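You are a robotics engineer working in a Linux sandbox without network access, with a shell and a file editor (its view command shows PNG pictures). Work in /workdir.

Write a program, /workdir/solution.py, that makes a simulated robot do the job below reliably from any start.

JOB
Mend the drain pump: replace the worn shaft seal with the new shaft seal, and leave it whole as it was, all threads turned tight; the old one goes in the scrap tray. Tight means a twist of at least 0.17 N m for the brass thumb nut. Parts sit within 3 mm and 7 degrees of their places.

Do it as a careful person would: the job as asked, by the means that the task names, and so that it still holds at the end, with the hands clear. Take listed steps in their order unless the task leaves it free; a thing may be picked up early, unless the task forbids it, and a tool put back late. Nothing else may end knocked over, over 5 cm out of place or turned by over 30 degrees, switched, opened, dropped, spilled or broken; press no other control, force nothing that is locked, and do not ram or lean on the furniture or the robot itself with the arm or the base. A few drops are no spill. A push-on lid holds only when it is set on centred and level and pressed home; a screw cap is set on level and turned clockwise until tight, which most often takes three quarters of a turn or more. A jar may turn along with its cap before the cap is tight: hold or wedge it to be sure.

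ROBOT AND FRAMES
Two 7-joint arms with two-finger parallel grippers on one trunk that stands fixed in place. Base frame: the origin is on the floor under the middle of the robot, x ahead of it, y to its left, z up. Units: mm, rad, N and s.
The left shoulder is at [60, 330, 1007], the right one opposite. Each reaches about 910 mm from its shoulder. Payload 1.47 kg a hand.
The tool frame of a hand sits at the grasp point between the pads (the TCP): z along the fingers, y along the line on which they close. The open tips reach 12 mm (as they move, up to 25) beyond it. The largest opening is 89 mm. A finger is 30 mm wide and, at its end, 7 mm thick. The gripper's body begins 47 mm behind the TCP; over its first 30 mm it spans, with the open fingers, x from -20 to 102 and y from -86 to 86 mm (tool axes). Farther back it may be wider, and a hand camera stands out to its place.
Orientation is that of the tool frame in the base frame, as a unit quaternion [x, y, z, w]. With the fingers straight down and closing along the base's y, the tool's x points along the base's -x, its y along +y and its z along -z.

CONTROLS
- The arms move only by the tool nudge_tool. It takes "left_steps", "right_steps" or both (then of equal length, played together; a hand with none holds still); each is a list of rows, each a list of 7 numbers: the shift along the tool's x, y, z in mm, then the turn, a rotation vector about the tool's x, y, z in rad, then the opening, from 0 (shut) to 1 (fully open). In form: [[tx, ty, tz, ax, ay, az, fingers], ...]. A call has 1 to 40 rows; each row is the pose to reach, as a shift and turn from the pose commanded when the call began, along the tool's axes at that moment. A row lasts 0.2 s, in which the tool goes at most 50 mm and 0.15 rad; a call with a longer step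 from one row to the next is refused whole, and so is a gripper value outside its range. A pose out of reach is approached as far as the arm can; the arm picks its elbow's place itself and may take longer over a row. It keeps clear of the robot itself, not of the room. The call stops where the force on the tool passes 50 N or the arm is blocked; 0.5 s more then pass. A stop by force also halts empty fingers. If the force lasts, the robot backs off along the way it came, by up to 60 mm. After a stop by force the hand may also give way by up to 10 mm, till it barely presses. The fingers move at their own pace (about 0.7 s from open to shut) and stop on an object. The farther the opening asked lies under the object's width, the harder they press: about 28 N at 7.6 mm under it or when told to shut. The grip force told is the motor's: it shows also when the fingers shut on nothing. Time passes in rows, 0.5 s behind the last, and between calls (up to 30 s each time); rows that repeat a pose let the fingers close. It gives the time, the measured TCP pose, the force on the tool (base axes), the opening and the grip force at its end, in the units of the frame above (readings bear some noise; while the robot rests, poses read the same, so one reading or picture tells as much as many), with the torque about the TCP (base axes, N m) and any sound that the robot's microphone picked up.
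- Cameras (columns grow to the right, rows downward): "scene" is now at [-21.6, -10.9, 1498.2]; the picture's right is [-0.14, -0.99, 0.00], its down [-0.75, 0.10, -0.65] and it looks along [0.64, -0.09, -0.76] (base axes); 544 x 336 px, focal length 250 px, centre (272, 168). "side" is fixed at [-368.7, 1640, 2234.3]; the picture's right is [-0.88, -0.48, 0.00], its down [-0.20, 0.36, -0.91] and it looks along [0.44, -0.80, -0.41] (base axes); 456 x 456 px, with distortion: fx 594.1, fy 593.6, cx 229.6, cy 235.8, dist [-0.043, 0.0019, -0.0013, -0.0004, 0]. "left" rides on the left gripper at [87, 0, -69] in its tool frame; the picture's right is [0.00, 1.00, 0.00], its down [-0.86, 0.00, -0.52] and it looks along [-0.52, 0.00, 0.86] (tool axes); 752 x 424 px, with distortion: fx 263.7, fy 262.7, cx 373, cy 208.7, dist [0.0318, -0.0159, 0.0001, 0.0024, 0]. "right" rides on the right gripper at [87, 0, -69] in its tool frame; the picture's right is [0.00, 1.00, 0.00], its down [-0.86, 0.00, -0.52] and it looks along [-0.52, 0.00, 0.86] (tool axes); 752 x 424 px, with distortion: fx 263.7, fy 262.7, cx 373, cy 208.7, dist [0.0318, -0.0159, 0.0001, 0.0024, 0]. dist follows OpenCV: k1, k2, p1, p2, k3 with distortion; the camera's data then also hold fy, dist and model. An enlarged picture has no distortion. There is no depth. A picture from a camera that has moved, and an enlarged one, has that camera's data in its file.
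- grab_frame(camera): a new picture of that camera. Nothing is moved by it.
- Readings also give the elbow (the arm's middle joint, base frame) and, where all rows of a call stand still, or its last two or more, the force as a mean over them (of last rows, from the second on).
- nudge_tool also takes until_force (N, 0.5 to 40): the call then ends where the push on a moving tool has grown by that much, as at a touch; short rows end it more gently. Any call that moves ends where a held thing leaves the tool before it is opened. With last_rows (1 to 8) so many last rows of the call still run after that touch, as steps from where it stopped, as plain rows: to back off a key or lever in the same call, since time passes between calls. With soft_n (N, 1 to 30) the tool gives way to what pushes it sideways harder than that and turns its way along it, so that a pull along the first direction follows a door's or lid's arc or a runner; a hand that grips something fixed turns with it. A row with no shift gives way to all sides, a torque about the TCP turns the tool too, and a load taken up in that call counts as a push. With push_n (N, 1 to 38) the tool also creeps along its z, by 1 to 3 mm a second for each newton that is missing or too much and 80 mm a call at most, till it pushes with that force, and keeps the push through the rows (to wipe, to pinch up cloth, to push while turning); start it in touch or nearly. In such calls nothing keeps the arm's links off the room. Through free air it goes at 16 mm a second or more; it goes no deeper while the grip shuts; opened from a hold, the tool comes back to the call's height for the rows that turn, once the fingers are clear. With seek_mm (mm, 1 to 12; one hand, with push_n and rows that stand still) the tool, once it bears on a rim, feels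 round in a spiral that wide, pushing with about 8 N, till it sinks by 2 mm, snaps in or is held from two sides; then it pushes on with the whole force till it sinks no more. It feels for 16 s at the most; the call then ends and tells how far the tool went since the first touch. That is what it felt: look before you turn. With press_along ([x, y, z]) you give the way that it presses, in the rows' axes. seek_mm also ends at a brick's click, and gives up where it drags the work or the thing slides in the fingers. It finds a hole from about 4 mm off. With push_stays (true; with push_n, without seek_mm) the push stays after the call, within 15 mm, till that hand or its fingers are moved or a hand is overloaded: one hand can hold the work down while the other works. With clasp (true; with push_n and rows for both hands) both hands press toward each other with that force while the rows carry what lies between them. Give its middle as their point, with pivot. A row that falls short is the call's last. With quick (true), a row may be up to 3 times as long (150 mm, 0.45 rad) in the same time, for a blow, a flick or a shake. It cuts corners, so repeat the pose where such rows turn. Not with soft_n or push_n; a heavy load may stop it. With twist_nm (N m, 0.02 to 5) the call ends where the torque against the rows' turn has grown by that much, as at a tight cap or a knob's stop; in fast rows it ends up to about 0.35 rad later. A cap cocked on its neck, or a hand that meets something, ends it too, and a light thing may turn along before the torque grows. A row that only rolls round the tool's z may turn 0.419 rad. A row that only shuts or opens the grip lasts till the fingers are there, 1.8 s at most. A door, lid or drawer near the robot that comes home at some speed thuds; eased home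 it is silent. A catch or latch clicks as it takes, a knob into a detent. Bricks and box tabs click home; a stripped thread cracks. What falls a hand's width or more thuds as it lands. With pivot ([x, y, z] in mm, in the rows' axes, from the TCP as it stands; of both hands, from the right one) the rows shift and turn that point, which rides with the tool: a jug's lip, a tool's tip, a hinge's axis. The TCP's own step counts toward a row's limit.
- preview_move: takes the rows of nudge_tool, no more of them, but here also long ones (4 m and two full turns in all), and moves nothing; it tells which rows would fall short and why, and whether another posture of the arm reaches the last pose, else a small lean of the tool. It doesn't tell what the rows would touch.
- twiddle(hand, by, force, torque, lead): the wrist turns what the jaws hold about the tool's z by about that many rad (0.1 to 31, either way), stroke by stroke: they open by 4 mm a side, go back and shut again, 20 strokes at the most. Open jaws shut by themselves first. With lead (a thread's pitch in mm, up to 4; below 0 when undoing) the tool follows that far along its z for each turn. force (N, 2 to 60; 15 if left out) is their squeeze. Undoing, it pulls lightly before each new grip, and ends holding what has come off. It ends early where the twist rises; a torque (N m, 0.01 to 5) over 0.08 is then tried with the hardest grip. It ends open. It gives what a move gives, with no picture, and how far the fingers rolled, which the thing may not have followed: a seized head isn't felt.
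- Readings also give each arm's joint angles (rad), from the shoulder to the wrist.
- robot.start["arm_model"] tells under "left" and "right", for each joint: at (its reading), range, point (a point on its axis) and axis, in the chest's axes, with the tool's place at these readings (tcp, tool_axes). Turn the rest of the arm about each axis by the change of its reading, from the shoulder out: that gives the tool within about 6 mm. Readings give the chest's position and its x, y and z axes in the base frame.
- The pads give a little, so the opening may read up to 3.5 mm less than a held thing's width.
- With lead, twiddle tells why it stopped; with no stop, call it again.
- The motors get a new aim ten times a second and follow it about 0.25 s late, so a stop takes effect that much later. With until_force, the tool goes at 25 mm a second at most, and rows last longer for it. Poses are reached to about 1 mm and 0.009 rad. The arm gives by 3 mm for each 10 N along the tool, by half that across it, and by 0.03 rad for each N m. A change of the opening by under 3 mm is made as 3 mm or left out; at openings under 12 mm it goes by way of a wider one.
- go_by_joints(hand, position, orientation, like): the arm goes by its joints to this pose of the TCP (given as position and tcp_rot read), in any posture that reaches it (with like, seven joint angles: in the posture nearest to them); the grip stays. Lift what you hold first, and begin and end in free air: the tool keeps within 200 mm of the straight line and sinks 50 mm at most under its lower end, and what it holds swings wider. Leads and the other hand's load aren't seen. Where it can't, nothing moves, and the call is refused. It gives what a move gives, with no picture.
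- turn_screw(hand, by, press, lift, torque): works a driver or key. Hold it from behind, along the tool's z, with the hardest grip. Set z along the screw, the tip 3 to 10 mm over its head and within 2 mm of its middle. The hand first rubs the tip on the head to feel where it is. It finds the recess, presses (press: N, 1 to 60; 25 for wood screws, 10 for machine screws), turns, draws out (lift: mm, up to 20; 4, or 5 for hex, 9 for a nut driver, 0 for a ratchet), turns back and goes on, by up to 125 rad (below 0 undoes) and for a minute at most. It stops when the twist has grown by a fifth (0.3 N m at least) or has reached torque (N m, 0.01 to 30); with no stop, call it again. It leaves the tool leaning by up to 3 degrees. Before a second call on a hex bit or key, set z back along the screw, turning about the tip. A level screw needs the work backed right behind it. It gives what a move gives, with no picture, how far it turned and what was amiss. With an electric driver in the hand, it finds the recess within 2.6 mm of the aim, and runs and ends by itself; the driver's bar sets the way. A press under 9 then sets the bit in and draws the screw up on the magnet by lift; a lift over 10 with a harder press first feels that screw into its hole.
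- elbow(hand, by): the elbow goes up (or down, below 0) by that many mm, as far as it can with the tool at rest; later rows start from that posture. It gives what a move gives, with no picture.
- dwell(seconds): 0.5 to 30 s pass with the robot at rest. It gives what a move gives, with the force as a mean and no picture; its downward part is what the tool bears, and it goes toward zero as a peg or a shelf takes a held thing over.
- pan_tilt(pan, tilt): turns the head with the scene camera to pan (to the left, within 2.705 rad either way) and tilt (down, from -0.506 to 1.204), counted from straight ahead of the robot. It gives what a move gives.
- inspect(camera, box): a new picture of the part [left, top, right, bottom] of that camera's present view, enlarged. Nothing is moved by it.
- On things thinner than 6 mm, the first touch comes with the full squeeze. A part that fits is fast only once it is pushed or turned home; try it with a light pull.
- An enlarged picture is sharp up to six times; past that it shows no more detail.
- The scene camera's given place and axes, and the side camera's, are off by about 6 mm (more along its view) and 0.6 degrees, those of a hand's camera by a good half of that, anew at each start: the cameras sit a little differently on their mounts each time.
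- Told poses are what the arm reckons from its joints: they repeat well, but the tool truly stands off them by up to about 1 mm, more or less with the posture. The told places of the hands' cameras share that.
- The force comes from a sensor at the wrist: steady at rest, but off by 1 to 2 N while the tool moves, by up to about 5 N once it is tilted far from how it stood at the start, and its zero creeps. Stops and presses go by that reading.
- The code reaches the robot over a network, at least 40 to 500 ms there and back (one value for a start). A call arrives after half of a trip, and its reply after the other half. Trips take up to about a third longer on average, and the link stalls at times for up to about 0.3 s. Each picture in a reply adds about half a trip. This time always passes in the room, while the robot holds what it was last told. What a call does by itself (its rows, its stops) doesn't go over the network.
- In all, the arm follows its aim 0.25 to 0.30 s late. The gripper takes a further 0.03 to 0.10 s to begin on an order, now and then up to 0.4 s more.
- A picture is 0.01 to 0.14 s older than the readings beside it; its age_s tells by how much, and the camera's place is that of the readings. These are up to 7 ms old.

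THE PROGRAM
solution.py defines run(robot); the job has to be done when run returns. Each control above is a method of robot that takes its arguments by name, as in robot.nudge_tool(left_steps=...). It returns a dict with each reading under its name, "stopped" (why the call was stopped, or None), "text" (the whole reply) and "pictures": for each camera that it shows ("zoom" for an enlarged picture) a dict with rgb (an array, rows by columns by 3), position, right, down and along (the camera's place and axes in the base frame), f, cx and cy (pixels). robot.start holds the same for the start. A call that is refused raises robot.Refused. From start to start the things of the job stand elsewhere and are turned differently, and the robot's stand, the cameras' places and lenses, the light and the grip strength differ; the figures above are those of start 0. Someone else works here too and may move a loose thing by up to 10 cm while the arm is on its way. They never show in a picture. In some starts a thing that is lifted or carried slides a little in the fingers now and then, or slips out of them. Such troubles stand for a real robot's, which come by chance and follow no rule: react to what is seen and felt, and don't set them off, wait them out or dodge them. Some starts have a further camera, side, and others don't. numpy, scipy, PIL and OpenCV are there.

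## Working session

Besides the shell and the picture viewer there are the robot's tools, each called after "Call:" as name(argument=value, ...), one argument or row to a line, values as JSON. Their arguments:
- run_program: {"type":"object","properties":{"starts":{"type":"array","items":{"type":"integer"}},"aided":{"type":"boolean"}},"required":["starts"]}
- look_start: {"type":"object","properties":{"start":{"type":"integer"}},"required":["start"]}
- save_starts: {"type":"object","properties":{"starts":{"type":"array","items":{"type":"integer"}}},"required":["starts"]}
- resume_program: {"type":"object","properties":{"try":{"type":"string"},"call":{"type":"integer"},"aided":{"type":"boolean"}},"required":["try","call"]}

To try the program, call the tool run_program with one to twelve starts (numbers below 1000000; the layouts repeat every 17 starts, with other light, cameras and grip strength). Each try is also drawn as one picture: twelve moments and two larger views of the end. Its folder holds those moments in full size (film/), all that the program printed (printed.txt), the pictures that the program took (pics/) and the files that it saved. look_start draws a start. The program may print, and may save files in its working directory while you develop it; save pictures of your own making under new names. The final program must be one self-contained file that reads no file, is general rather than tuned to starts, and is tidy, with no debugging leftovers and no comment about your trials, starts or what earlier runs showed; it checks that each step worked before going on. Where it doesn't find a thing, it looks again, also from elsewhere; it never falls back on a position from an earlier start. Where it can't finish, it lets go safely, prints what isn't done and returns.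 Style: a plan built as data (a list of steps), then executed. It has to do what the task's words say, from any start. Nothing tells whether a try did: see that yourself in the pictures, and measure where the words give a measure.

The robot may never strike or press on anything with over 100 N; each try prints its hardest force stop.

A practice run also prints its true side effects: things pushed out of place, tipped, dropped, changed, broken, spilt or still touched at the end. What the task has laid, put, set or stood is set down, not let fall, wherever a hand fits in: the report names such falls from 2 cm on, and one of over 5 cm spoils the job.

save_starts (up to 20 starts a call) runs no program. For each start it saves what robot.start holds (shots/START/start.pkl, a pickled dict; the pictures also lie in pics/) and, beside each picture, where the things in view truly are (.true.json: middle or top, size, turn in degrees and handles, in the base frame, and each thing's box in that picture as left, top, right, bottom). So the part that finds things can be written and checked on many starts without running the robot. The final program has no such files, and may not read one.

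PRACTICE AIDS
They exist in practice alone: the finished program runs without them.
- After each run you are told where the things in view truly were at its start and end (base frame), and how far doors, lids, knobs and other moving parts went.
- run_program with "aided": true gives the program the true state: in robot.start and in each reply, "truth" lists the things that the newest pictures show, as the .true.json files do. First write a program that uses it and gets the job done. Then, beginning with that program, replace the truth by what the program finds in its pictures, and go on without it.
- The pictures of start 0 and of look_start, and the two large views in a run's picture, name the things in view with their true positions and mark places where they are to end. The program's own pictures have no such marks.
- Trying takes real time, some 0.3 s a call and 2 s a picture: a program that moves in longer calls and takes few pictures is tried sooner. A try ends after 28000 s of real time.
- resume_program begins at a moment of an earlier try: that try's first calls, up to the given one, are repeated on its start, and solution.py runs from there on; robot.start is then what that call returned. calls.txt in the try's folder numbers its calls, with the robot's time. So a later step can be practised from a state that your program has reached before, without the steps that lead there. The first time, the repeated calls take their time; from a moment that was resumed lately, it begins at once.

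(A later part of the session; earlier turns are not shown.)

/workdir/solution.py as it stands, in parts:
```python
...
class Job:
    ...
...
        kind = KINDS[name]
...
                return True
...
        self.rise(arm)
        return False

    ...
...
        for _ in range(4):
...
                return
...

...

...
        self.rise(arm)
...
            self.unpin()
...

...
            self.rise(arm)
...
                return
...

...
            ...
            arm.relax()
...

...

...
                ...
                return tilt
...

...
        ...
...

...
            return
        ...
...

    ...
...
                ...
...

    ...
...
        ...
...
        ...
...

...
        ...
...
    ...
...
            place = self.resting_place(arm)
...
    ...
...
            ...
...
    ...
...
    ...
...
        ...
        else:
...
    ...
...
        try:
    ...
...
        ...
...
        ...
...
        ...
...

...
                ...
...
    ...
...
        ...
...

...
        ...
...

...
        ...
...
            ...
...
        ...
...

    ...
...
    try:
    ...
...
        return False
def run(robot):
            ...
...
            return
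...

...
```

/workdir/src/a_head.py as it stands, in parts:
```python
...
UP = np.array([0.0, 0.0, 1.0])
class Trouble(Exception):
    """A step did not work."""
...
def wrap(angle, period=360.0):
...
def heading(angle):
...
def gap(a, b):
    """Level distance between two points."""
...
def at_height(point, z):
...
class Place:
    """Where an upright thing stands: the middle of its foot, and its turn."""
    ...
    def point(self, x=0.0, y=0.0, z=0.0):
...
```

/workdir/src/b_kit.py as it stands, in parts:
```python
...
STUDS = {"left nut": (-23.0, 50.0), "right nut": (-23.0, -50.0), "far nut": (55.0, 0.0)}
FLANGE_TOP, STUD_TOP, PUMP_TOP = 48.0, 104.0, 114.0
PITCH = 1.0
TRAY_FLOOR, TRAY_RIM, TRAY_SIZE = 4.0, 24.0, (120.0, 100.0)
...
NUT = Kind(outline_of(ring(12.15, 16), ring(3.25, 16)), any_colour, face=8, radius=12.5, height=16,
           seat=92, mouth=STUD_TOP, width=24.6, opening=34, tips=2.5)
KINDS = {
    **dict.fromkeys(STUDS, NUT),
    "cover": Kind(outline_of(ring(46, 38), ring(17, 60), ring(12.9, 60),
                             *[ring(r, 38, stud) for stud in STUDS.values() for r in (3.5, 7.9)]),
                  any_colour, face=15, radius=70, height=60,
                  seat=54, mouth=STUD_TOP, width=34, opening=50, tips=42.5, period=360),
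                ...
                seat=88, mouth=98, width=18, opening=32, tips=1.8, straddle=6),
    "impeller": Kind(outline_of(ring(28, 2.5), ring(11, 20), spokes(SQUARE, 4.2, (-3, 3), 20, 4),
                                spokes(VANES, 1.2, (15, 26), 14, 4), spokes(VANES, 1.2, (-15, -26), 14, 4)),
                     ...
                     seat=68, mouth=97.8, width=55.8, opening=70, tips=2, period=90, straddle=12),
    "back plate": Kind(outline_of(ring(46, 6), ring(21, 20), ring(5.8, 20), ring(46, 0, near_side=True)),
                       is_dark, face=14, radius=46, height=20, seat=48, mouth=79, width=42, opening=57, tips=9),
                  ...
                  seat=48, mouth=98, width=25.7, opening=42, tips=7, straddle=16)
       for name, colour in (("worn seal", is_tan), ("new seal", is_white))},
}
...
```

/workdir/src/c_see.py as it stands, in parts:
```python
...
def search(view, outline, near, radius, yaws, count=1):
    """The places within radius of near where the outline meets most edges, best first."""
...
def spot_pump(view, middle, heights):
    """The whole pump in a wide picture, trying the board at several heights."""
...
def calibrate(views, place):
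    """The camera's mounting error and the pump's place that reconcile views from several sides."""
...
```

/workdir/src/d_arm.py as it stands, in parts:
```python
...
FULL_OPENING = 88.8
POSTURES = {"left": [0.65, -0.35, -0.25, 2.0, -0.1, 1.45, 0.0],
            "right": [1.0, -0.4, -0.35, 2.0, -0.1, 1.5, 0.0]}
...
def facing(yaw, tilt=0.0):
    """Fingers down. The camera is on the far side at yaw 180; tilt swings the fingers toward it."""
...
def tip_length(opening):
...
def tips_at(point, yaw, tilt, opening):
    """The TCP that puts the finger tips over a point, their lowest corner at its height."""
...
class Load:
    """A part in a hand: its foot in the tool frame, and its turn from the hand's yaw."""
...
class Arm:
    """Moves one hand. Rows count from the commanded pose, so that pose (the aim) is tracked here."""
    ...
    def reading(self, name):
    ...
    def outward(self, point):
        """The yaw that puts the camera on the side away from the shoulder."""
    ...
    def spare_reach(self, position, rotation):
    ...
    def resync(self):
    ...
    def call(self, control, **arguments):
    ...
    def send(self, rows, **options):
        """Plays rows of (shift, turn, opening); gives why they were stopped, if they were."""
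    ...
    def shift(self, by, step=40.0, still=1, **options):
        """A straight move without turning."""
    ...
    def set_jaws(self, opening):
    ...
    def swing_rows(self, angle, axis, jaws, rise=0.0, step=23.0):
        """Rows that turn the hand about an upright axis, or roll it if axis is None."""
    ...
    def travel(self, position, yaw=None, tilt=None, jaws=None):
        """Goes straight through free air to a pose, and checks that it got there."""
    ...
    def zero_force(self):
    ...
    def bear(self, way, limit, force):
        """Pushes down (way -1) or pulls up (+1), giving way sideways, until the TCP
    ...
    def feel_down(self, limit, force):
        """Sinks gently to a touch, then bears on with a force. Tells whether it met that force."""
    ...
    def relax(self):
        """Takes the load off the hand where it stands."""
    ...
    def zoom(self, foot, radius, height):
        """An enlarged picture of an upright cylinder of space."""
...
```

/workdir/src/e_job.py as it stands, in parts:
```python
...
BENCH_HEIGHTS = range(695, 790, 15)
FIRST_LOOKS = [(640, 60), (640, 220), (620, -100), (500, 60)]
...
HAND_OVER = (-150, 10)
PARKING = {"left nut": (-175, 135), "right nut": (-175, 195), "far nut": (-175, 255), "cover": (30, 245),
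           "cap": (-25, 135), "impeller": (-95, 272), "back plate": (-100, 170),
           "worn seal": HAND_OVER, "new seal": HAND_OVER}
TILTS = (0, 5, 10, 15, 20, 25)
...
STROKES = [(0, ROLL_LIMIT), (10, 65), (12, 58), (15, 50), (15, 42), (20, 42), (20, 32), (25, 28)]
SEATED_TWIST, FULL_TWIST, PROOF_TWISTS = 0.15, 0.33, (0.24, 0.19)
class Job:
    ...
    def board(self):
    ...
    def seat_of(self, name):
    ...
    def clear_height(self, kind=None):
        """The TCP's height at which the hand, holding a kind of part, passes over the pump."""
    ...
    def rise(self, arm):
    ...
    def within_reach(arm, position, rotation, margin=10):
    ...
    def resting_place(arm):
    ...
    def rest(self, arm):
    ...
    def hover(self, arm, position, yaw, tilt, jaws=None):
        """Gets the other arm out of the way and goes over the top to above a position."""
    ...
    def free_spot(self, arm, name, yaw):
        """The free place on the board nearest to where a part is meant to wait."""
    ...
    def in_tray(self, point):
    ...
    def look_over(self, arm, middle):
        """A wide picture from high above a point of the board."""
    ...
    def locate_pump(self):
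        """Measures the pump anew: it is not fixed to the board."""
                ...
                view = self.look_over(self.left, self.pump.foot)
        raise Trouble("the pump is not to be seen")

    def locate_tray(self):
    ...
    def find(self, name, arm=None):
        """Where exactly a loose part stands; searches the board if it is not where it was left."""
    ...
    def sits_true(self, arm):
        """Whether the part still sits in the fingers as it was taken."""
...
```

```bash
cd /workdir && cat > src/f_work.py <<'EOF'
    # ---- handling parts

    def grip(self, arm, name, place, yaw, tilt):
        """Comes down round a part and shuts on it; tells whether it is between the jaws."""
        kind = KINDS[name]
        target = tips_at(place.foot + kind.tips * UP, yaw, tilt, kind.width)
        self.hover(arm, target, yaw, tilt, kind.opening + 6 * (arm is self.right))
        above = kind.height - kind.tips + 8
        arm.travel(target + above * UP)
        arm.zero_force()
        if not arm.shift(target - arm.aim, step=5, until_force=6):
            arm.set_jaws(0)
            if -3.5 < arm.width - kind.width < 2.5:
                self.take_up(arm, name, place)
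                return True
            arm.set_jaws(kind.opening + 6)
        self.rise(arm)
        return False

    def take_up(self, arm, name, place):
        foot = arm.rotation.inv().apply(place.foot - arm.position) * [1, 0, 1]
        arm.load = Load(name, KINDS[name], foot, place.yaw - arm.yaw)
        self.last_held[name] = place.foot
        self.loose.pop(name, None)

    def release(self, arm):
        kind, arm.load = arm.load.kind, None
        arm.relax()
        arm.set_jaws(kind.opening)
        self.rise(arm)

    def pick(self, arm, name, least_tilt=0):
        """Takes a part from the board."""
        for _ in range(4):
            place = self.find(name, arm)
            stance = self.stance(arm, name, place, least_tilt)
            if stance is None:
                raise Trouble(f"the {arm.side} hand cannot get at the {name}")
            if self.grip(arm, name, place, *stance):
                return
        raise Trouble(f"the {name} could not be gripped")

    def set_down(self, arm, foot, yaw):
        load = arm.load
        target = foot - facing(yaw, arm.tilt).apply(load.foot)
        self.hover(arm, target, yaw, arm.tilt)
        self.last_held[load.name] = foot
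        arm.travel(target + 16 * UP)
        arm.zero_force()
        if not arm.feel_down(target[2] - 12, 2.5) or arm.position[2] > target[2] + 13:
            raise Trouble(f"the {load.name} found no footing")
        self.loose[load.name] = Place(foot, yaw + load.yaw)
        self.release(arm)

    def park(self, arm):
        """Leaves the part in a hand on the board."""
        load = arm.load
        self.rise(arm)
        if self.pinned and PARKING[load.name] == HAND_OVER:
            self.hover(arm, self.pump.point(*PARKING["cap"]), self.home_yaw, arm.tilt)
            self.unpin()
        yaw = self.home_yaw if arm is self.left else arm.outward(self.pump.point(*PARKING[load.name]))
        self.set_down(arm, self.free_spot(arm, load.name, yaw), yaw)

    def bring(self, name, tilt, yaw):
        """Fetches a part and holds it, true in the fingers, over its seat."""
        kind, arm = KINDS[name], self.left
        place = self.loose.get(name) or self.find(name)
        if self.stance(arm, name, place, tilt, tilt) is None:
            self.pick(self.right, name)
            self.park(self.right)
        for tries_left in (2, 1, 0):
            self.pick(arm, name, tilt)
            self.rise(arm)
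            if kind.period:
                yaw = self.home_yaw + wrap(self.pump.yaw - arm.load.yaw - self.home_yaw, kind.period)
            self.hover(arm, self.seat_of(name).foot - facing(yaw, arm.tilt).apply(arm.load.foot), yaw, arm.tilt)
            if not tries_left or self.sits_true(arm):
                return
            self.park(arm)

    def offer(self, name):
        """Lowers the held part onto its shaft or studs, feeling round if it is caught on top."""
        kind, arm = KINDS[name], self.left
        mouth = at_height(self.seat_of(name).foot, self.board + kind.mouth) - arm.aim_rotation.apply(arm.load.foot)
        arm.travel(mouth + 8 * UP)
        arm.zero_force()
        offsets = [np.zeros(3)] + [1.3 * heading(a) for a in (0, 180, 60, 240, 120, 300)]
        for offset in offsets + [2.6 * heading(a) for a in range(0, 360, 45)]:
            arm.travel(mouth + offset + 3 * UP)
            arm.feel_down(mouth[2] - 6, 12 if kind.straddle else 6)
            if arm.position[2] < mouth[2] - 2.5:
                return
            arm.relax()
        raise Trouble(f"the {name} does not go on")

    def proudness(self, name):
        """How far the held part's foot stands above its seat."""
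        arm = self.left
        return arm.position[2] + arm.rotation.apply(arm.load.foot)[2] - self.seat_of(name).foot[2]

    def lean(self, point, top, opening, margin=10):
        """The least tilt with which the left hand works at a point of the pump, up to a height."""
        for tilt in TILTS:
            tcp = at_height(tips_at(point, self.home_yaw, tilt, opening), top)
            if self.left.spare_reach(tcp, facing(self.home_yaw, tilt)) > margin:
                return tilt
        raise Trouble("the pump is out of reach")

    def touch_top(self, top, above, below, opening, force, stance=None):
        """Brings the finger tips down on something; gives how far over the expected top they stopped."""
        arm = self.left
        yaw, tilt = stance or (self.home_yaw, self.lean(top, self.clear_height(), opening, 3))
        target = tips_at(top, yaw, tilt, opening)
        self.hover(arm, target, yaw, tilt, opening)
        arm.travel(target + above * UP)
        arm.zero_force()
        if not arm.feel_down(target[2] - below, force):
            raise Trouble("the finger tips met nothing")
        return arm.position[2] - target[2]

    def pin(self):
        """The right hand holds the pump down by the front of its flange."""
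        if self.pinned:
            return
        arm, yaw, tilt = self.right, self.pump.yaw + 15, -35
        rotation = facing(yaw, tilt)
        contact = self.pump.point(z=FLANGE_TOP) - 60 * heading(yaw)
        target = contact - rotation.apply([15, 0, tip_length(0)])
        self.rise(self.left)
        if gap(self.left.position, self.pump.foot) < 120:
            self.hover(self.left, self.pump.point(*PARKING["cover"]), self.home_yaw, 0)
        self.rise(arm)
        arm.travel(target + rotation.apply([0, 0, -120]), yaw, tilt, 0)
        self.pinned = True
        arm.travel(target + rotation.apply([0, 0, -4]) + 6 * UP)
        arm.zero_force()
        if not arm.feel_down(target[2] - 6, 24):
            raise Trouble("the right hand did not find the flange")

    def unpin(self):
        if self.pinned:
            arm, self.pinned = self.right, False
            arm.relax()
            arm.travel(arm.aim + 8 * UP)
            arm.travel(arm.aim + arm.aim_rotation.apply([0, 0, -110]))
            self.rest(arm)

    # ---- nuts

    def nut_stroke(self, name):
        """The tilt and half stroke with which the left hand reaches round a nut."""
        arm, seat = self.left, self.seat_of(name).foot
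        for tilt, half in STROKES:
            yaws = arm.outward(seat) + np.array([-half, half])
            if all(arm.spare_reach(tips_at(seat + 32 * UP, yaw, tilt, NUT.width), facing(yaw, tilt)) > 6
                   for yaw in yaws):
                return tilt, half
        raise Trouble(f"the {name} is out of reach")

    def nut_angle(self, name):
        arm = self.left
        return arm.roll if abs(arm.tilt) < 2 else wrap(arm.yaw - arm.outward(self.seat_of(name).foot))

    def swing(self, name, angle, jaws, rise=0.0, step=23.0, then=None, **options):
        """Turns the hand about a nut's axis; gives the angle made and whether a twist stopped it."""
        arm, before = self.left, self.nut_angle(name)
        if abs(arm.tilt) < 2:
            rows = arm.swing_rows(angle, None, jaws, rise, step)
        else:
            rows = arm.swing_rows(angle, self.seat_of(name).foot, jaws, rise, min(step, 20))
            options["quick"] = step > 8
        stopped = arm.send(rows + ([] if then is None else [(*rows[-1][:2], then)]), **options)
        if stopped and "torque" not in stopped:
            raise Trouble(f"turning the {name} was stopped: {stopped}")
        return self.nut_angle(name) - before, bool(stopped)

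    def regrip_nut(self, name, tilt, angle, lift):
        """Lets go, swings to an angle and grips the nut again, lift above its seat."""
        arm = self.left
        arm.load = None
        tips = self.seat_of(name).foot + (NUT.tips + lift) * UP
        arm.travel(tips_at(tips, arm.yaw, tilt, NUT.width), tilt=tilt, jaws=NUT.opening)
        self.swing(name, angle - self.nut_angle(name), NUT.opening, then=NUT.width - 12)
        if abs(arm.width - NUT.width) > 3:
            raise Trouble(f"the {name} is not between the jaws")

    def grip_nut(self, name):
        self.locate_pump()
        tilt, half = self.nut_stroke(name)
        seat = self.seat_of(name)
        if not self.grip(self.left, name, seat, self.left.outward(seat.foot), tilt):
            raise Trouble(f"the {name} is not on its stud")
        self.left.load = None
        return tilt, half

    # ---- the steps of the plan

    def get_ready(self):
        """Both arms take the posture from which their wrists roll freely either way."""
        for arm in (self.right, self.left):
            place = self.resting_place(arm)
            arm.call("go_by_joints", hand=arm.side, position=place.tolist(),
                     orientation=facing(arm.outward(place)).as_quat().tolist(), like=POSTURES[arm.side])
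            arm.resync()
            arm.travel(place, arm.outward(place), 0)

    def find_pump(self):
        for x, y in FIRST_LOOKS:
            middle = np.array([x, y, np.median(BENCH_HEIGHTS)])
            place, share = spot_pump(self.look_over(self.left, middle), middle, BENCH_HEIGHTS)
            if share > 0.33:
                self.pump = place
                return
        raise Trouble("the pump is not to be seen")

    def measure_pump(self):
        """Calibrates the left camera on the pump, and takes the pump's height by touch."""
        arm, views = self.left, []
        arm.mount = np.zeros(6)
        position = self.pump.point(z=185) + 20 * heading(arm.outward(self.pump.foot))
        for turn in (-90, 0, 90):
            yaw = self.home_yaw + turn
            self.hover(arm, self.within_reach(arm, position, facing(yaw)), yaw, 0, FULL_OPENING)
            views.append(arm.zoom(self.pump.foot, 100, PUMP_TOP))
        mount, place, share = calibrate(views, self.pump)
        if share < 0.33:
            self.find_pump()
            raise Trouble("the pictures of the pump do not agree")
        arm.mount, self.pump = mount, place
        error = self.touch_top(self.pump.point(z=PUMP_TOP), 25, 25, 16, 3)
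        self.pump.foot[2] += error
        arm.mount[:3] += views[0].axes @ (error * UP)
        arm.relax()
        self.rise(arm)

    def survey(self):
        """Calibrates the right camera on the pump, and finds the tray and the new seal."""
        view = self.look_over(self.right, self.pump.point(-10, -60))
        guess = search(view, WHOLE_PUMP, self.pump.foot, 20, [self.pump.yaw])[0]
        seen, share = fit(view, WHOLE_PUMP, guess, turns=True, rises=True)
        if share > 0.25:
            self.right.mount[:3] += view.axes @ (self.pump.foot - seen.foot)
        self.locate_tray()
        self.find("new seal", self.right)

    def unscrew(self, name):
        arm = self.left
        if name not in self.fitted:
            self.recover(name)
        if name not in self.fitted:
            return
        tilt, half = self.grip_nut(name)
        turns = tried = 0.0
        while turns < 14:
            self.regrip_nut(name, tilt, -half, min(turns * PITCH, 6))
            turns += self.swing(name, 2 * half, arm.jaws)[0] / 360
            if turns - tried > 0.55 and turns > 3:
                tried, height = turns, arm.position[2]
                arm.shift(5 * UP, still=2)
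                if arm.position[2] - height > 2.2 and arm.force[2] - arm.tare[2] > -3:
                    break
        else:
            raise Trouble(f"the {name} does not come off")
        foot = arm.position + arm.rotation.apply([0, 0, tip_length(NUT.width)])
        self.take_up(arm, name, Place(foot - (NUT.tips + 15 * np.sin(np.radians(tilt))) * UP))
        self.fitted.remove(name)
        arm.shift(10 * UP)
        self.swing(name, -self.nut_angle(name), arm.jaws)
        self.park(arm)

    def take_off(self, name):
        kind, arm = KINDS[name], self.left
        if name not in self.fitted:
            self.recover(name)
        if name not in self.fitted:
            return
        self.pin() if kind.straddle else self.unpin()
        self.locate_pump()
        seat = self.seat_of(name)
        if not self.grip(arm, name, seat, self.home_yaw, self.lean(seat.foot, self.clear_height(kind), kind.width)):
            raise Trouble(f"the {name} could not be gripped")
        start = arm.position[2]
        arm.bear(+1, start + kind.mouth - kind.seat + 4, 34)
        if arm.force[2] - arm.tare[2] < -5:
            arm.bear(-1, start, 2)
            self.release(arm)
            raise Trouble(f"the {name} does not come off")
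        self.fitted.remove(name)
        self.park(arm)

    def recover(self, name):
        """After a slip on the way from the pump: the part is on the board, or else back where it was."""
        try:
            self.find(name)
        except Trouble:
            self.fitted.add(name)

    def scrap(self, name):
        kind = KINDS[name]
        if self.in_tray((self.loose.get(name) or self.find(name)).foot):
            return
        floor = Place(self.tray.point(z=TRAY_FLOOR))
        arm = self.left if self.stance(self.left, name, floor, 0, 0) else self.right
        stance = self.stance(arm, name, floor)
        if stance is None:
            raise Trouble("the scrap tray is out of reach")
        self.pick(arm, name, stance[1])
        self.rise(arm)
        self.locate_tray()
        floor = Place(self.tray.point(z=TRAY_FLOOR))
        stance = self.stance(arm, name, floor, arm.tilt, arm.tilt)
        if stance is None:
            raise Trouble("the scrap tray has moved out of reach")
        self.set_down(arm, floor.foot, stance[0])
        self.locate_tray()
        if not self.in_tray(self.find(name, arm).foot):
            raise Trouble(f"the {name} is not in the tray")

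    def put_on(self, name):
        kind, arm = KINDS[name], self.left
        self.locate_pump()
        seat, proud = self.seat_of(name), kind.mouth - kind.seat
        arm.heard.clear()
        if name not in self.fitted:
            self.bring(name, self.lean(seat.foot, self.clear_height(kind), kind.width), self.home_yaw)
            self.offer(name)
            arm.feel_down(arm.position[2] - self.proudness(name) - 4, 18 if kind.straddle else 6)
            proud = self.proudness(name)
            if proud > 2 and not kind.straddle:
                arm.bear(+1, arm.position[2] + kind.mouth - kind.seat - proud + 4, 12)
                raise Trouble(f"the {name} does not go down")
            self.fitted.add(name)
            self.release(arm)
        if kind.straddle:
            self.press_home(name, max(proud, 0))

    def press_home(self, name, proud):
        """Presses a push fit with the finger tips, as hard as it needs, and checks its height."""
        kind, arm = KINDS[name], self.left
        proud = self.touch_top(self.seat_of(name).point(z=kind.height), proud + 10, 5, kind.straddle, 22)
        home = arm.position[2] - proud
        for force in (29, 36):
            if arm.position[2] - home > 0.8 or (name == "cap" and not arm.heard):
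                arm.bear(-1, home - 5, force)
        proud = arm.position[2] - home
        arm.relax()
        self.rise(arm)
        if proud > 2:
            raise Trouble(f"the {name} stands {proud:.1f} mm proud")

    def screw_on(self, name):
        """Starts a nut and runs it down until it is snug."""
        arm = self.left
        if name in self.fitted:
            self.unscrew(name)
        self.locate_pump()
        tilt, half = self.nut_stroke(name)
        seat = self.seat_of(name)
        self.bring(name, tilt, arm.outward(seat.foot))
        tilt = round(arm.tilt)
        arm.travel(at_height(arm.aim, arm.aim[2] - self.proudness(name) + 22))
        self.swing(name, half - self.nut_angle(name), arm.jaws)
        self.offer(name)
        arm.feel_down(arm.position[2] - self.proudness(name), 3)
        lift, turns = min(self.proudness(name), 7), 0.0
        self.fitted.add(name)
        while turns < 9:
            angle, snug = self.swing(name, -2 * half, arm.jaws, rise=-1.5 * (turns > 0), twist_nm=SEATED_TWIST)
            turns += max(-angle / 360, 0.1)
            if snug and turns > 4.5:
                break
            self.regrip_nut(name, tilt, half, max(lift - turns * PITCH, 0))
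        self.regrip_nut(name, tilt, 0, 0)
        arm.set_jaws(NUT.opening)
        proud = self.touch_top(seat.point(z=NUT.height), 12, 6, 12, 3, (arm.outward(seat.foot), tilt))
        arm.relax()
        self.rise(arm)
        if proud > 2.5:
            raise Trouble(f"the {name} has not run down its stud")

    def tighten(self, name):
        """Turns a nut slowly until the twist is high or the fingers slip, then proves the twist."""
        arm = self.left
        tilt, half = self.grip_nut(name)
        half = min(half, 48)

        def reaches(twist):
            self.regrip_nut(name, tilt, half, 0)
            arm.set_jaws(0)
            to_grow = twist - min(arm.reading("ft_torque")[2], 0.1)
            return self.swing(name, -2 * half, 0, step=2.6, twist_nm=to_grow)[1]

        reached = 0
        for _ in range(4):
            reached += reaches(FULL_TWIST)
            if reached == 2:
                break
        tight = reached == 2 or any(reaches(twist) for twist in PROOF_TWISTS)
        self.regrip_nut(name, tilt, 0, 0)
        arm.set_jaws(NUT.opening)
        self.rise(arm)
        if not tight:
            raise Trouble(f"the {name} is not tight")

    def finish(self):
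        self.locate_pump()
        self.stand_clear()

    def stand_clear(self):
        self.make_safe()
        self.rest(self.left)
        self.rest(self.right)

    def make_safe(self):
        """Leaves both hands empty and above the work."""
        for arm in (self.left, self.right):
            if arm is self.right:
                self.unpin()
            if arm.load:
                self.park(arm)
            elif self.pump and arm.position[2] < self.clear_height() - 3:
                arm.relax()
                arm.set_jaws(min(arm.width + 10, FULL_OPENING))
                self.rise(arm)


PLAN = [
    (Job.get_ready,),
    (Job.find_pump,),
    (Job.measure_pump,),
    (Job.survey,),
    *[(Job.unscrew, nut) for nut in STUDS],
    *[(Job.take_off, part) for part in ("cover", "cap", "impeller", "back plate", "worn seal")],
    (Job.scrap, "worn seal"),
    *[(Job.put_on, part) for part in ("new seal", "back plate", "impeller", "cap", "cover")],
    *[(Job.screw_on, nut) for nut in STUDS],
    *[(Job.tighten, nut) for nut in STUDS],
    (Job.finish,),
]
ATTEMPTS = 4


def describe(step):
    return " ".join([step[0].__name__.replace("_", " "), *step[1:]])


def attempt(job, action, *arguments):
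    """Runs an action; tells whether it worked."""
    try:
        action(job, *arguments)
        return True
    except (Trouble, job.robot.Refused) as trouble:
        print(f"{describe((action, *arguments))}: {trouble}")
        return False


def run(robot):
    job = Job(robot)
    for number, step in enumerate(PLAN):
        for _ in range(ATTEMPTS):
            if attempt(job, *step):
                break
            any(attempt(job, Job.make_safe) for _ in range(2))
        else:
            attempt(job, Job.stand_clear)
            print("Not done: " + "; ".join(describe(left_over) for left_over in PLAN[number:]))
            return
    print("The pump is mended.")
EOF
cat > src/z_dev.py <<'EOF'


# ================= development logging (not part of the final program)
import traceback as _tb
np.set_printoptions(precision=2, suppress=True, linewidth=250)
_LOG = open("log.txt", "w"); _T = {"t": 0, "n": 0, "truth": None}
def _log(*a): print("%7.1f" % _T["t"], *a, file=_LOG, flush=True)
def _fmt(x):
    if isinstance(x, Place): return "Place(%s,%.2f)" % (x.foot, x.yaw)
    if isinstance(x, Arm): return x.side
    if isinstance(x, (View, Kind)): return "-"
    if isinstance(x, (list, tuple)): return "(" + ",".join(_fmt(i) for i in x[:3]) + ")"
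    if isinstance(x, (float, np.floating)): return "%.2f" % x
    return str(x)
_call = Arm.call
def _logged_call(self, control, **k):
    r = _call(self, control, **k); _T["t"] = r.get("time", _T["t"]); _T["n"] += 1
    if control in ("grab_frame", "inspect"):
        _log("  #%d" % _T["n"], control, self.side, "tcp", self.position, "mount", self.mount, k.get("box", ""))
        if control == "grab_frame" and "truth" in r:
            _log("  TRUTH", "; ".join("%s %s y%g t%g" % (t["name"].replace("brass thumb ", "").replace("shaft ", ""), [int(c) for c in t["centre"]], t["yaw"], t.get("tilt", 0)) for t in r["truth"] if "centre" in t and "board" not in t["name"] and "leaflet" not in t["name"]))
    else:
        rows = k.get(self.side + "_steps", [[0] * 7]); o = {a: _fmt(b) for a, b in k.items() if "steps" not in a} if control == "nudge_tool" else control
        _log("  #%d" % _T["n"], self.side[0], len(rows), np.array(rows[-1]), o or "", "p", self.position, "F", self.force - self.tare, "Tz", self.reading("ft_torque")[2], "w", self.width, "ff", self.reading("finger_force"), "roll %.0f" % self.roll, (r["stopped"] or "")[:75], *[l for l in r["text"].splitlines() if l.startswith("heard")])
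    return r
Arm.call = _logged_call
def _wrap(owner, name):
    f = owner[name] if isinstance(owner, dict) else getattr(owner, name)
    def g(*a, **k):
        tag = name + " " + " ".join(_fmt(x) for x in a[1:] if not isinstance(x, np.ndarray) or x.size < 7)
        if not isinstance(owner, dict) and name not in ("stance", "sits_true", "nut_stroke", "lean", "free_spot"): _log(">", tag)
        r = f(*a, **k)
        if r is not None: _log("<", tag, "=", _fmt(r))
        if name == "locate_pump": _log("< pump", _fmt(a[0].pump))
        return r
    g.__name__ = name
    owner.__setitem__(name, g) if isinstance(owner, dict) else setattr(owner, name, g)
for _n in ("spot_parts", "spot_pump", "spot_tray", "calibrate"): _wrap(globals(), _n)
for _n in "locate_pump find sits_true grip set_down offer touch_top pin unpin nut_stroke lean free_spot press_home".split(): _wrap(Job, _n)
_fit = fit
def fit(view, outline, place, *a, **k):
    r = _fit(view, outline, place, *a, **k)
    who = _tb.extract_stack(limit=2)[0].name
    if who in ("sits_true", "locate_pump", "survey"): _log("< fit", who, "from", _fmt(place), "by", r[0].foot - place.foot, "%.2f share %.2f" % (r[0].yaw - place.yaw, r[1]))
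    return r
_attempt = attempt
def attempt(job, action, *arguments):
    _log("STEP", describe((action, *arguments)), "call", _T["n"])
    def logged(job, *a):
        try: action(job, *a)
        except Exception as e:
            _log("TROUBLE", repr(e)[:300], "at", [(f.name, f.lineno) for f in _tb.extract_tb(e.__traceback__) if f.name not in ("g", "logged")]); raise
    logged.__name__ = action.__name__
    return _attempt(job, logged, *arguments)
EOF
cat > build.sh <<'EOF'
#!/bin/bash
# ./build.sh [dev]
cd /workdir; cat src/a_head.py src/b_kit.py src/c_see.py src/d_arm.py src/e_job.py src/f_work.py > solution.py
[ "$1" = dev ] && cat src/z_dev.py >> solution.py
python3 -m py_compile solution.py; wc -l solution.py
EOF
chmod +x build.sh; ./build.sh dev
```

```text
1336 solution.py
```

```bash
cd /workdir && ls && wc -l src/*.py && cat build.sh && cat src/a_head.py src/b_kit.py
```

```text
__pycache__
build.sh
e1.py
e2.py
e3.py
e4.py
e5.py
lib0.py
mk.sh
mont.py
pics
runs
shots
solution.py
src
start0
tmp
tools_list.py
   58 src/a_head.py
  102 src/b_kit.py
  196 src/c_see.py
  233 src/d_arm.py
  224 src/e_job.py
  469 src/f_work.py
   54 src/z_dev.py
 1336 total
#!/bin/bash
# ./build.sh [dev]
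cd /workdir; cat src/a_head.py src/b_kit.py src/c_see.py src/d_arm.py src/e_job.py src/f_work.py > solution.py
[ "$1" = dev ] && cat src/z_dev.py >> solution.py
python3 -m py_compile solution.py; wc -l solution.py
"""Mend the drain pump: strip it, swap the shaft seal, and build it up again.

The left hand does all the work on the pump. The right hand holds the loose
pump down while push fits are pulled off, and carries the seals where the left
cannot reach. Lengths are in mm, forces in N and angles in degrees.
"""
from dataclasses import dataclass

import cv2
import numpy as np
from scipy.optimize import least_squares
from scipy.spatial.transform import Rotation

UP = np.array([0.0, 0.0, 1.0])


class Trouble(Exception):
    """A step did not work."""


class Slipped(Trouble):
    """The part in the hand has left the fingers."""


def spun(angle):
    return Rotation.from_euler("z", angle, degrees=True)


def wrap(angle, period=360.0):
    return (angle + period / 2) % period - period / 2


def heading(angle):
    return np.array([np.cos(np.radians(angle)), np.sin(np.radians(angle)), 0.0])


def bearing(vector):
    return float(np.degrees(np.arctan2(vector[1], vector[0])))


def gap(a, b):
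    """Level distance between two points."""
    return float(np.hypot(a[0] - b[0], a[1] - b[1]))


def at_height(point, z):
    return np.array([point[0], point[1], z], float)


@dataclass
class Place:
    """Where an upright thing stands: the middle of its foot, and its turn."""
    foot: np.ndarray
    yaw: float = 0.0

    def point(self, x=0.0, y=0.0, z=0.0):
        return self.foot + spun(self.yaw).apply([x, y, z])


# ---------------------------------------------------------------- the kit
# An outline is an array of edge points: x, y, z from the thing's foot, the
# outward normal, and 1 where the edge shows only on the side facing the camera.

def ring(radius, z, middle=(0, 0), near_side=False):
    count = int(np.clip(3 * radius, 16, 72))
    return np.array([[*(heading(a) * radius + [*middle, z]), *heading(a), near_side]
                     for a in np.linspace(0, 360, count, endpoint=False)])


def spokes(angles, offset, span, z, count):
    """Straight edges that lie offset from the axis, one facing each of the angles."""
    return np.array([[*(heading(a) * offset + heading(a + 90) * t + z * UP), *heading(a), False]
                     for a in angles for t in np.linspace(*span, count)])


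def outline_of(*edges):
    return np.vstack(edges)


def is_white(r, g, b):
    return b > 0.72 * r and r > 50


def is_red(r, g, b):
    return r > 1.55 * g


def is_yellow(r, g, b):
    return g > 0.6 * r and g > 1.7 * b


def is_dark(r, g, b):
    return r < 1.35 * b + 8 and r < 150


def is_tan(r, g, b):
    return r > 1.35 * b


def any_colour(r, g, b):
    return True


@dataclass
class Kind:
    outline: np.ndarray
    colour: object        # test on the colour of the top face
    face: float           # radius at which that face is sampled
    radius: float
    height: float
    seat: float           # height of its foot above the board when in the pump
    mouth: float          # the same where it is caught if offered off-centre
    width: float          # between the jaws
    opening: float        # to come down round it
    tips: float           # height of the finger tips above its foot when gripped
    period: float = 0.0   # turn after which it fits again; 0 if it is round
    straddle: float = 0.0  # a push fit is pressed home by the finger tips at this opening


SQUARE = (0, 90, 180, 270)
VANES = range(0, 360, 45)
STUDS = {"left nut": (-23.0, 50.0), "right nut": (-23.0, -50.0), "far nut": (55.0, 0.0)}
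FLANGE_TOP, STUD_TOP, PUMP_TOP = 48.0, 104.0, 114.0
PITCH = 1.0
TRAY_FLOOR, TRAY_RIM, TRAY_SIZE = 4.0, 24.0, (120.0, 100.0)
BOARD = (-215.0, 125.0, -330.0, 330.0)   # its x and y limits round the pump

SEAL = outline_of(ring(13, 16), ring(5.75, 16), ring(12.3, 0, near_side=True))
NUT = Kind(outline_of(ring(12.15, 16), ring(3.25, 16)), any_colour, face=8, radius=12.5, height=16,
           seat=92, mouth=STUD_TOP, width=24.6, opening=34, tips=2.5)
KINDS = {
    **dict.fromkeys(STUDS, NUT),
    "cover": Kind(outline_of(ring(46, 38), ring(17, 60), ring(12.9, 60),
                             *[ring(r, 38, stud) for stud in STUDS.values() for r in (3.5, 7.9)]),
                  any_colour, face=15, radius=70, height=60,
                  seat=54, mouth=STUD_TOP, width=34, opening=50, tips=42.5, period=360),
    "cap": Kind(outline_of(ring(8.85, 13), ring(8.3, 0, near_side=True)), is_red, face=4, radius=9, height=13,
                seat=88, mouth=98, width=18, opening=32, tips=1.8, straddle=6),
    "impeller": Kind(outline_of(ring(28, 2.5), ring(11, 20), spokes(SQUARE, 4.2, (-3, 3), 20, 4),
                                spokes(VANES, 1.2, (15, 26), 14, 4), spokes(VANES, 1.2, (-15, -26), 14, 4)),
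                     is_yellow, face=8, radius=28, height=20,
                     seat=68, mouth=97.8, width=55.8, opening=70, tips=2, period=90, straddle=12),
    "back plate": Kind(outline_of(ring(46, 6), ring(21, 20), ring(5.8, 20), ring(46, 0, near_side=True)),
                       is_dark, face=14, radius=46, height=20, seat=48, mouth=79, width=42, opening=57, tips=9),
    **{name: Kind(SEAL, colour, face=9.5, radius=13, height=16,
                  seat=48, mouth=98, width=25.7, opening=42, tips=7, straddle=16)
       for name, colour in (("worn seal", is_tan), ("new seal", is_white))},
}

HOUSING = outline_of(spokes(SQUARE, 78, (-72, 72), 8, 24), ring(68, FLANGE_TOP))
PUMP_DRUM = outline_of(ring(46, 92), ring(17, PUMP_TOP), ring(12.9, PUMP_TOP))
WHOLE_PUMP = outline_of(HOUSING, PUMP_DRUM, *[ring(r, 108, stud) for stud in STUDS.values() for r in (3.25, 12.15)])

# Upright discs (x, y, radius, top) that the hands have to keep off.
PUMP_BULK = ([(0, 0, 68, 56), (0, 0, 48, 94), (0, 0, 18, PUMP_TOP), (-60, -22, 16, 90)]
             + [(*stud, 13, 108) for stud in STUDS.values()]
             + [(x, y, 14, 8) for x in range(-66, 67, 22) for y in range(-66, 67, 22)])
TRAY_BULK = ([(x, y, 5, TRAY_RIM) for x in range(-55, 56, 10) for y in (-47, 47)]
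             + [(x, y, 5, TRAY_RIM) for x in (-57, 57) for y in range(-40, 41, 10)])
```

```bash
cd /workdir && cat src/c_see.py
```

```text
# ---------------------------------------------------------------- seeing

LENS = np.array([0.0, -38.3, -104.2])   # a hand camera's place from the TCP, in its own axes


class View:
    """A picture with its camera. A hand camera is placed from its hand's TCP and mounting error."""

    def __init__(self, picture, tcp=None, mount=np.zeros(6)):
        self.picture, self.tcp = picture, tcp
        self.rgb = np.asarray(picture["rgb"], np.float32)
        self.origin, self.axes = self.camera(mount)

    def camera(self, mount):
        axes = np.array([self.picture[k] for k in ("right", "down", "along")], float)
        if self.tcp is None:
            return np.array(self.picture["position"], float), axes
        twist = Rotation.from_rotvec(mount[3:] @ axes, degrees=True)
        return self.tcp + (LENS + mount[:3]) @ axes, twist.apply(axes)

    def pixels(self, points):
        c = (points - self.origin) @ self.axes.T
        depth = np.maximum(c[..., 2], 1.0)
        x, y = np.clip(c[..., 0] / depth, -2, 2), np.clip(c[..., 1] / depth, -2, 2)
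        k1, k2, p1, p2, k3 = self.picture.get("dist", np.zeros(5))
        r2 = x * x + y * y
        radial = 1 + r2 * (k1 + r2 * (k2 + r2 * k3))
        u = x * radial + 2 * p1 * x * y + p2 * (r2 + 2 * x * x)
        v = y * radial + p1 * (r2 + 2 * y * y) + 2 * p2 * x * y
        f = self.picture["f"]
        return u * f + self.picture["cx"], v * self.picture.get("fy", f) + self.picture["cy"]

    def colours(self, points):
        """The colour seen at each point of a 2-D array of points; NaN outside."""
        u, v = self.pixels(points)
        return cv2.remap(self.rgb, (u - 0.5).astype(np.float32), (v - 0.5).astype(np.float32),
                         cv2.INTER_LINEAR, borderValue=(np.nan,) * 3)

    def plan(self, middle, half, step):
        """The level square round middle as if seen from above, indexed [x, y]."""
        ticks = np.arange(-half, half + 1) * step
        x, y = np.meshgrid(ticks, ticks, indexing="ij")
        return self.colours(np.dstack([x, y, np.zeros_like(x)]) + middle)


def posed(outline, place, view):
    """The points and normals of an outline that the camera can see at a place."""
    points = place.foot + spun(place.yaw).apply(outline[:, :3])
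    normals = spun(place.yaw).apply(outline[:, 3:6])
    facing = np.sum((view.origin - points) * normals, axis=1) > 15
    seen = facing | (outline[:, 6] == 0)
    return points[seen], normals[seen]


def edges_near(view, points, normals, reach):
    """For each point, how far along its normal the picture's edge lies, and how clear it is."""
    ticks = np.linspace(-reach, reach, 17)
    line = points[:, None] + ticks[:, None] * normals[:, None]
    across = np.cross(UP, normals)[:, None]
    profile = np.mean([view.colours(line + s * across) for s in (-0.5, 0, 0.5)], axis=0)
    slope = np.linalg.norm(np.gradient(profile, ticks, axis=1), axis=2)
    slope[np.isnan(slope).any(axis=1)] = 0
    k = 1 + np.argmax((slope * np.exp(-(ticks / reach) ** 2))[:, 1:-1], axis=1)
    before, peak, after = (slope[np.arange(len(k)), k + i] for i in (-1, 0, 1))
    shift = np.clip(0.5 * (after - before) / np.maximum(2 * peak - before - after, 1e-6), -1, 1)
    clear = (peak >= before) & (peak >= after)
    return ticks[k] + shift * reach / 8, clear * peak ** 2 / (peak ** 2 + 12.0 ** 2)


def fit(view, outline, place, turns=False, rises=False):
    """Settle an outline on the picture's edges; gives the place and the share that fits."""
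    for reach in (4.0, 4.0, 3.0) * rises + (3.0, 2.0, 1.5, 1.2):
        points, normals = posed(outline, place, view)
        offsets, clarity = edges_near(view, points, normals, reach)
        rays = points - view.origin
        parallax = -np.sum(rays * normals, axis=1) / rays[:, 2]
        lever = np.cross(points - place.foot, normals)[:, 2] * np.radians(1)
        design = np.column_stack([normals[:, :2], parallax * rises, lever * turns])
        change = np.zeros(4)
        for _ in range(5):
            weights = clarity / (1 + ((offsets - design @ change) / (reach / 4)) ** 2)
            weighted = design.T * weights
            change = np.linalg.solve(weighted @ design + 0.003 * np.eye(4), weighted @ offsets)
        place = Place(place.foot + change[:3], place.yaw + change[3])
    return place, float(np.mean(clarity * (np.abs(offsets - design @ change) < 0.7)))


def search(view, outline, near, radius, yaws, count=1):
    """The places within radius of near where the outline meets most edges, best first."""
    step = 0.5 if radius <= 15 else 1.0 if radius <= 200 else 2.0
    inner = int(radius / step)
    margin = int(np.linalg.norm(outline[:, :2], axis=1).max() / step) + 2
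    size = 2 * inner + 1
    strength = {}
    for z in np.unique(outline[:, 2]):
        plan = cv2.GaussianBlur(view.plan(near + z * UP, inner + margin, step), (5, 5), 0.7 / min(step, 1))
        gx, gy = (np.nan_to_num(g) for g in np.gradient(plan, step, axis=(0, 1)))
        xx, xy, yy = (np.einsum("ijk,ijk->ij", a, b) for a, b in ((gx, gx), (gx, gy), (gy, gy)))
        slopes = [np.sqrt(np.abs(c * c * xx + 2 * c * s * xy + s * s * yy))
                  for c, s, _ in (heading(22.5 * i).tolist() for i in range(8))]
        slopes = [s / (s + 10) for s in slopes]
        strength[z] = [slopes[i] - 0.7 * slopes[i - 4] for i in range(8)]
    best, best_yaw = np.full((size, size), -1.0), np.zeros((size, size))
    for yaw in yaws:
        points, normals = posed(outline, Place(near, yaw), view)
        score = np.zeros((size, size), np.float32)
        for point, normal in zip(points - near, normals):
            i, j = np.round(point[:2] / step).astype(int) + margin
            level = min(strength, key=lambda z: abs(z - point[2]))
            score += strength[level][round(bearing(normal) / 22.5) % 8][i:i + size, j:j + size]
        score /= len(points)
        best_yaw[score > best] = yaw
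        best = np.maximum(best, score)
    places = []
    for _ in range(count):
        i, j = np.unravel_index(np.argmax(best), best.shape)
        places.append(Place(near + np.array([i - inner, j - inner, 0]) * step, best_yaw[i, j]))
        cv2.circle(best, (int(j), int(i)), int(8 / step), -1.0, -1)
    return places


def face_colour(view, kind, place):
    face = np.array([[place.foot + heading(a) * kind.face + kind.height * UP for a in range(0, 360, 20)]])
    return np.median(view.colours(face)[0], axis=0)


def spot_parts(view, kind, near, radius, rises=False):
    """Things of a kind near a place in a picture, as (place, share that fits), best first."""
    if not kind.period:
        yaws = [0.0]
    elif radius <= 15:
        yaws = near.yaw + np.arange(-9, 10, 1.5)
    else:
        yaws = near.yaw + np.arange(-kind.period / 2, kind.period / 2, 3)
    guesses = search(view, kind.outline, near.foot, radius, yaws, 1 if radius <= 15 else 8)
    fits = [fit(view, kind.outline, guess, kind.period > 0, rises) for guess in guesses]
    return sorted((f for f in fits if kind.colour(*face_colour(view, kind, f[0]))), key=lambda f: -f[1])


def spot_pump(view, middle, heights):
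    """The whole pump in a wide picture, trying the board at several heights."""
    fits = []
    for z in heights:
        for drum in search(view, PUMP_DRUM, at_height(middle, z), 260, [0.0], 2):
            if fit(view, PUMP_DRUM, drum, rises=True)[1] > 0.35:
                guess = search(view, WHOLE_PUMP, drum.foot, 16, np.arange(-180, 180, 4))[0]
                fits.append(fit(view, WHOLE_PUMP, guess, turns=True, rises=True))
    return max(fits, key=lambda f: f[1], default=(None, 0.0))


def spot_tray(view, near, radius):
    """The red tray's place, and the share of it that shows."""
    plan = cv2.GaussianBlur(view.plan(near + 0.75 * TRAY_RIM * UP, radius, 1.0), (5, 5), 1.0)
    red = (plan[..., 0] > 1.7 * plan[..., 1] + 5).astype(np.uint8)
    blobs = cv2.findContours(red, cv2.RETR_EXTERNAL, cv2.CHAIN_APPROX_SIMPLE)[0]
    if not blobs:
        return None, 0.0
    blob = max(blobs, key=cv2.contourArea)
    corners = cv2.boxPoints(cv2.minAreaRect(blob))[:, ::-1] - radius
    long_side = max(corners[1] - corners[0], corners[2] - corners[1], key=np.linalg.norm)
    place = Place(near + [*corners.mean(axis=0), 0], bearing(long_side))
    return place, cv2.contourArea(cv2.convexHull(blob)) / np.prod(TRAY_SIZE)


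def calibrate(views, place):
    """The camera's mounting error and the pump's place that reconcile views from several sides."""
    mount = np.zeros(6)
    places = [fit(v, WHOLE_PUMP, search(v, WHOLE_PUMP, place.foot, 20, [place.yaw])[0], True, True)[0]
              for v in views]
    for reach in (2.0, 2.0, 1.5, 1.2):
        sightings = []
        for view, seen_at in zip(views, places):
            points, normals = posed(WHOLE_PUMP, seen_at, view)
            offsets, clarity = edges_near(view, points, normals, reach)
            rays = (points + offsets[:, None] * normals - view.origin) @ view.axes.T
            back = spun(-seen_at.yaw)
            sightings.append((view, rays, back.apply(points - seen_at.foot), back.apply(normals), clarity))

        def misfit(x):
            foot, misses = at_height(x[6:8], place.foot[2]), [x[:3] / 20, x[3:6] / 0.8]
            for view, rays, own, normals, clarity in sightings:
                origin, axes = view.camera(x[:6])
                rays, points = rays @ axes, foot + spun(x[8]).apply(own)
                hits = origin + rays * ((points[:, 2] - origin[2]) / rays[:, 2])[:, None]
                misses.append(clarity * np.sum((hits - points) * spun(x[8]).apply(normals), axis=1))
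            return np.concatenate(misses)

        x = np.concatenate([mount, place.foot[:2], [place.yaw]])
        x = least_squares(misfit, x, loss="soft_l1", f_scale=0.5).x
        x = least_squares(misfit, x, loss="cauchy", f_scale=0.3).x
        mount, place = x[:6], Place(at_height(x[6:8], place.foot[2]), x[8])
        views = [View(v.picture, v.tcp, mount) for v in views]
        places = [place] * len(views)
    return mount, place, min(fit(v, WHOLE_PUMP, place)[1] for v in views)
```

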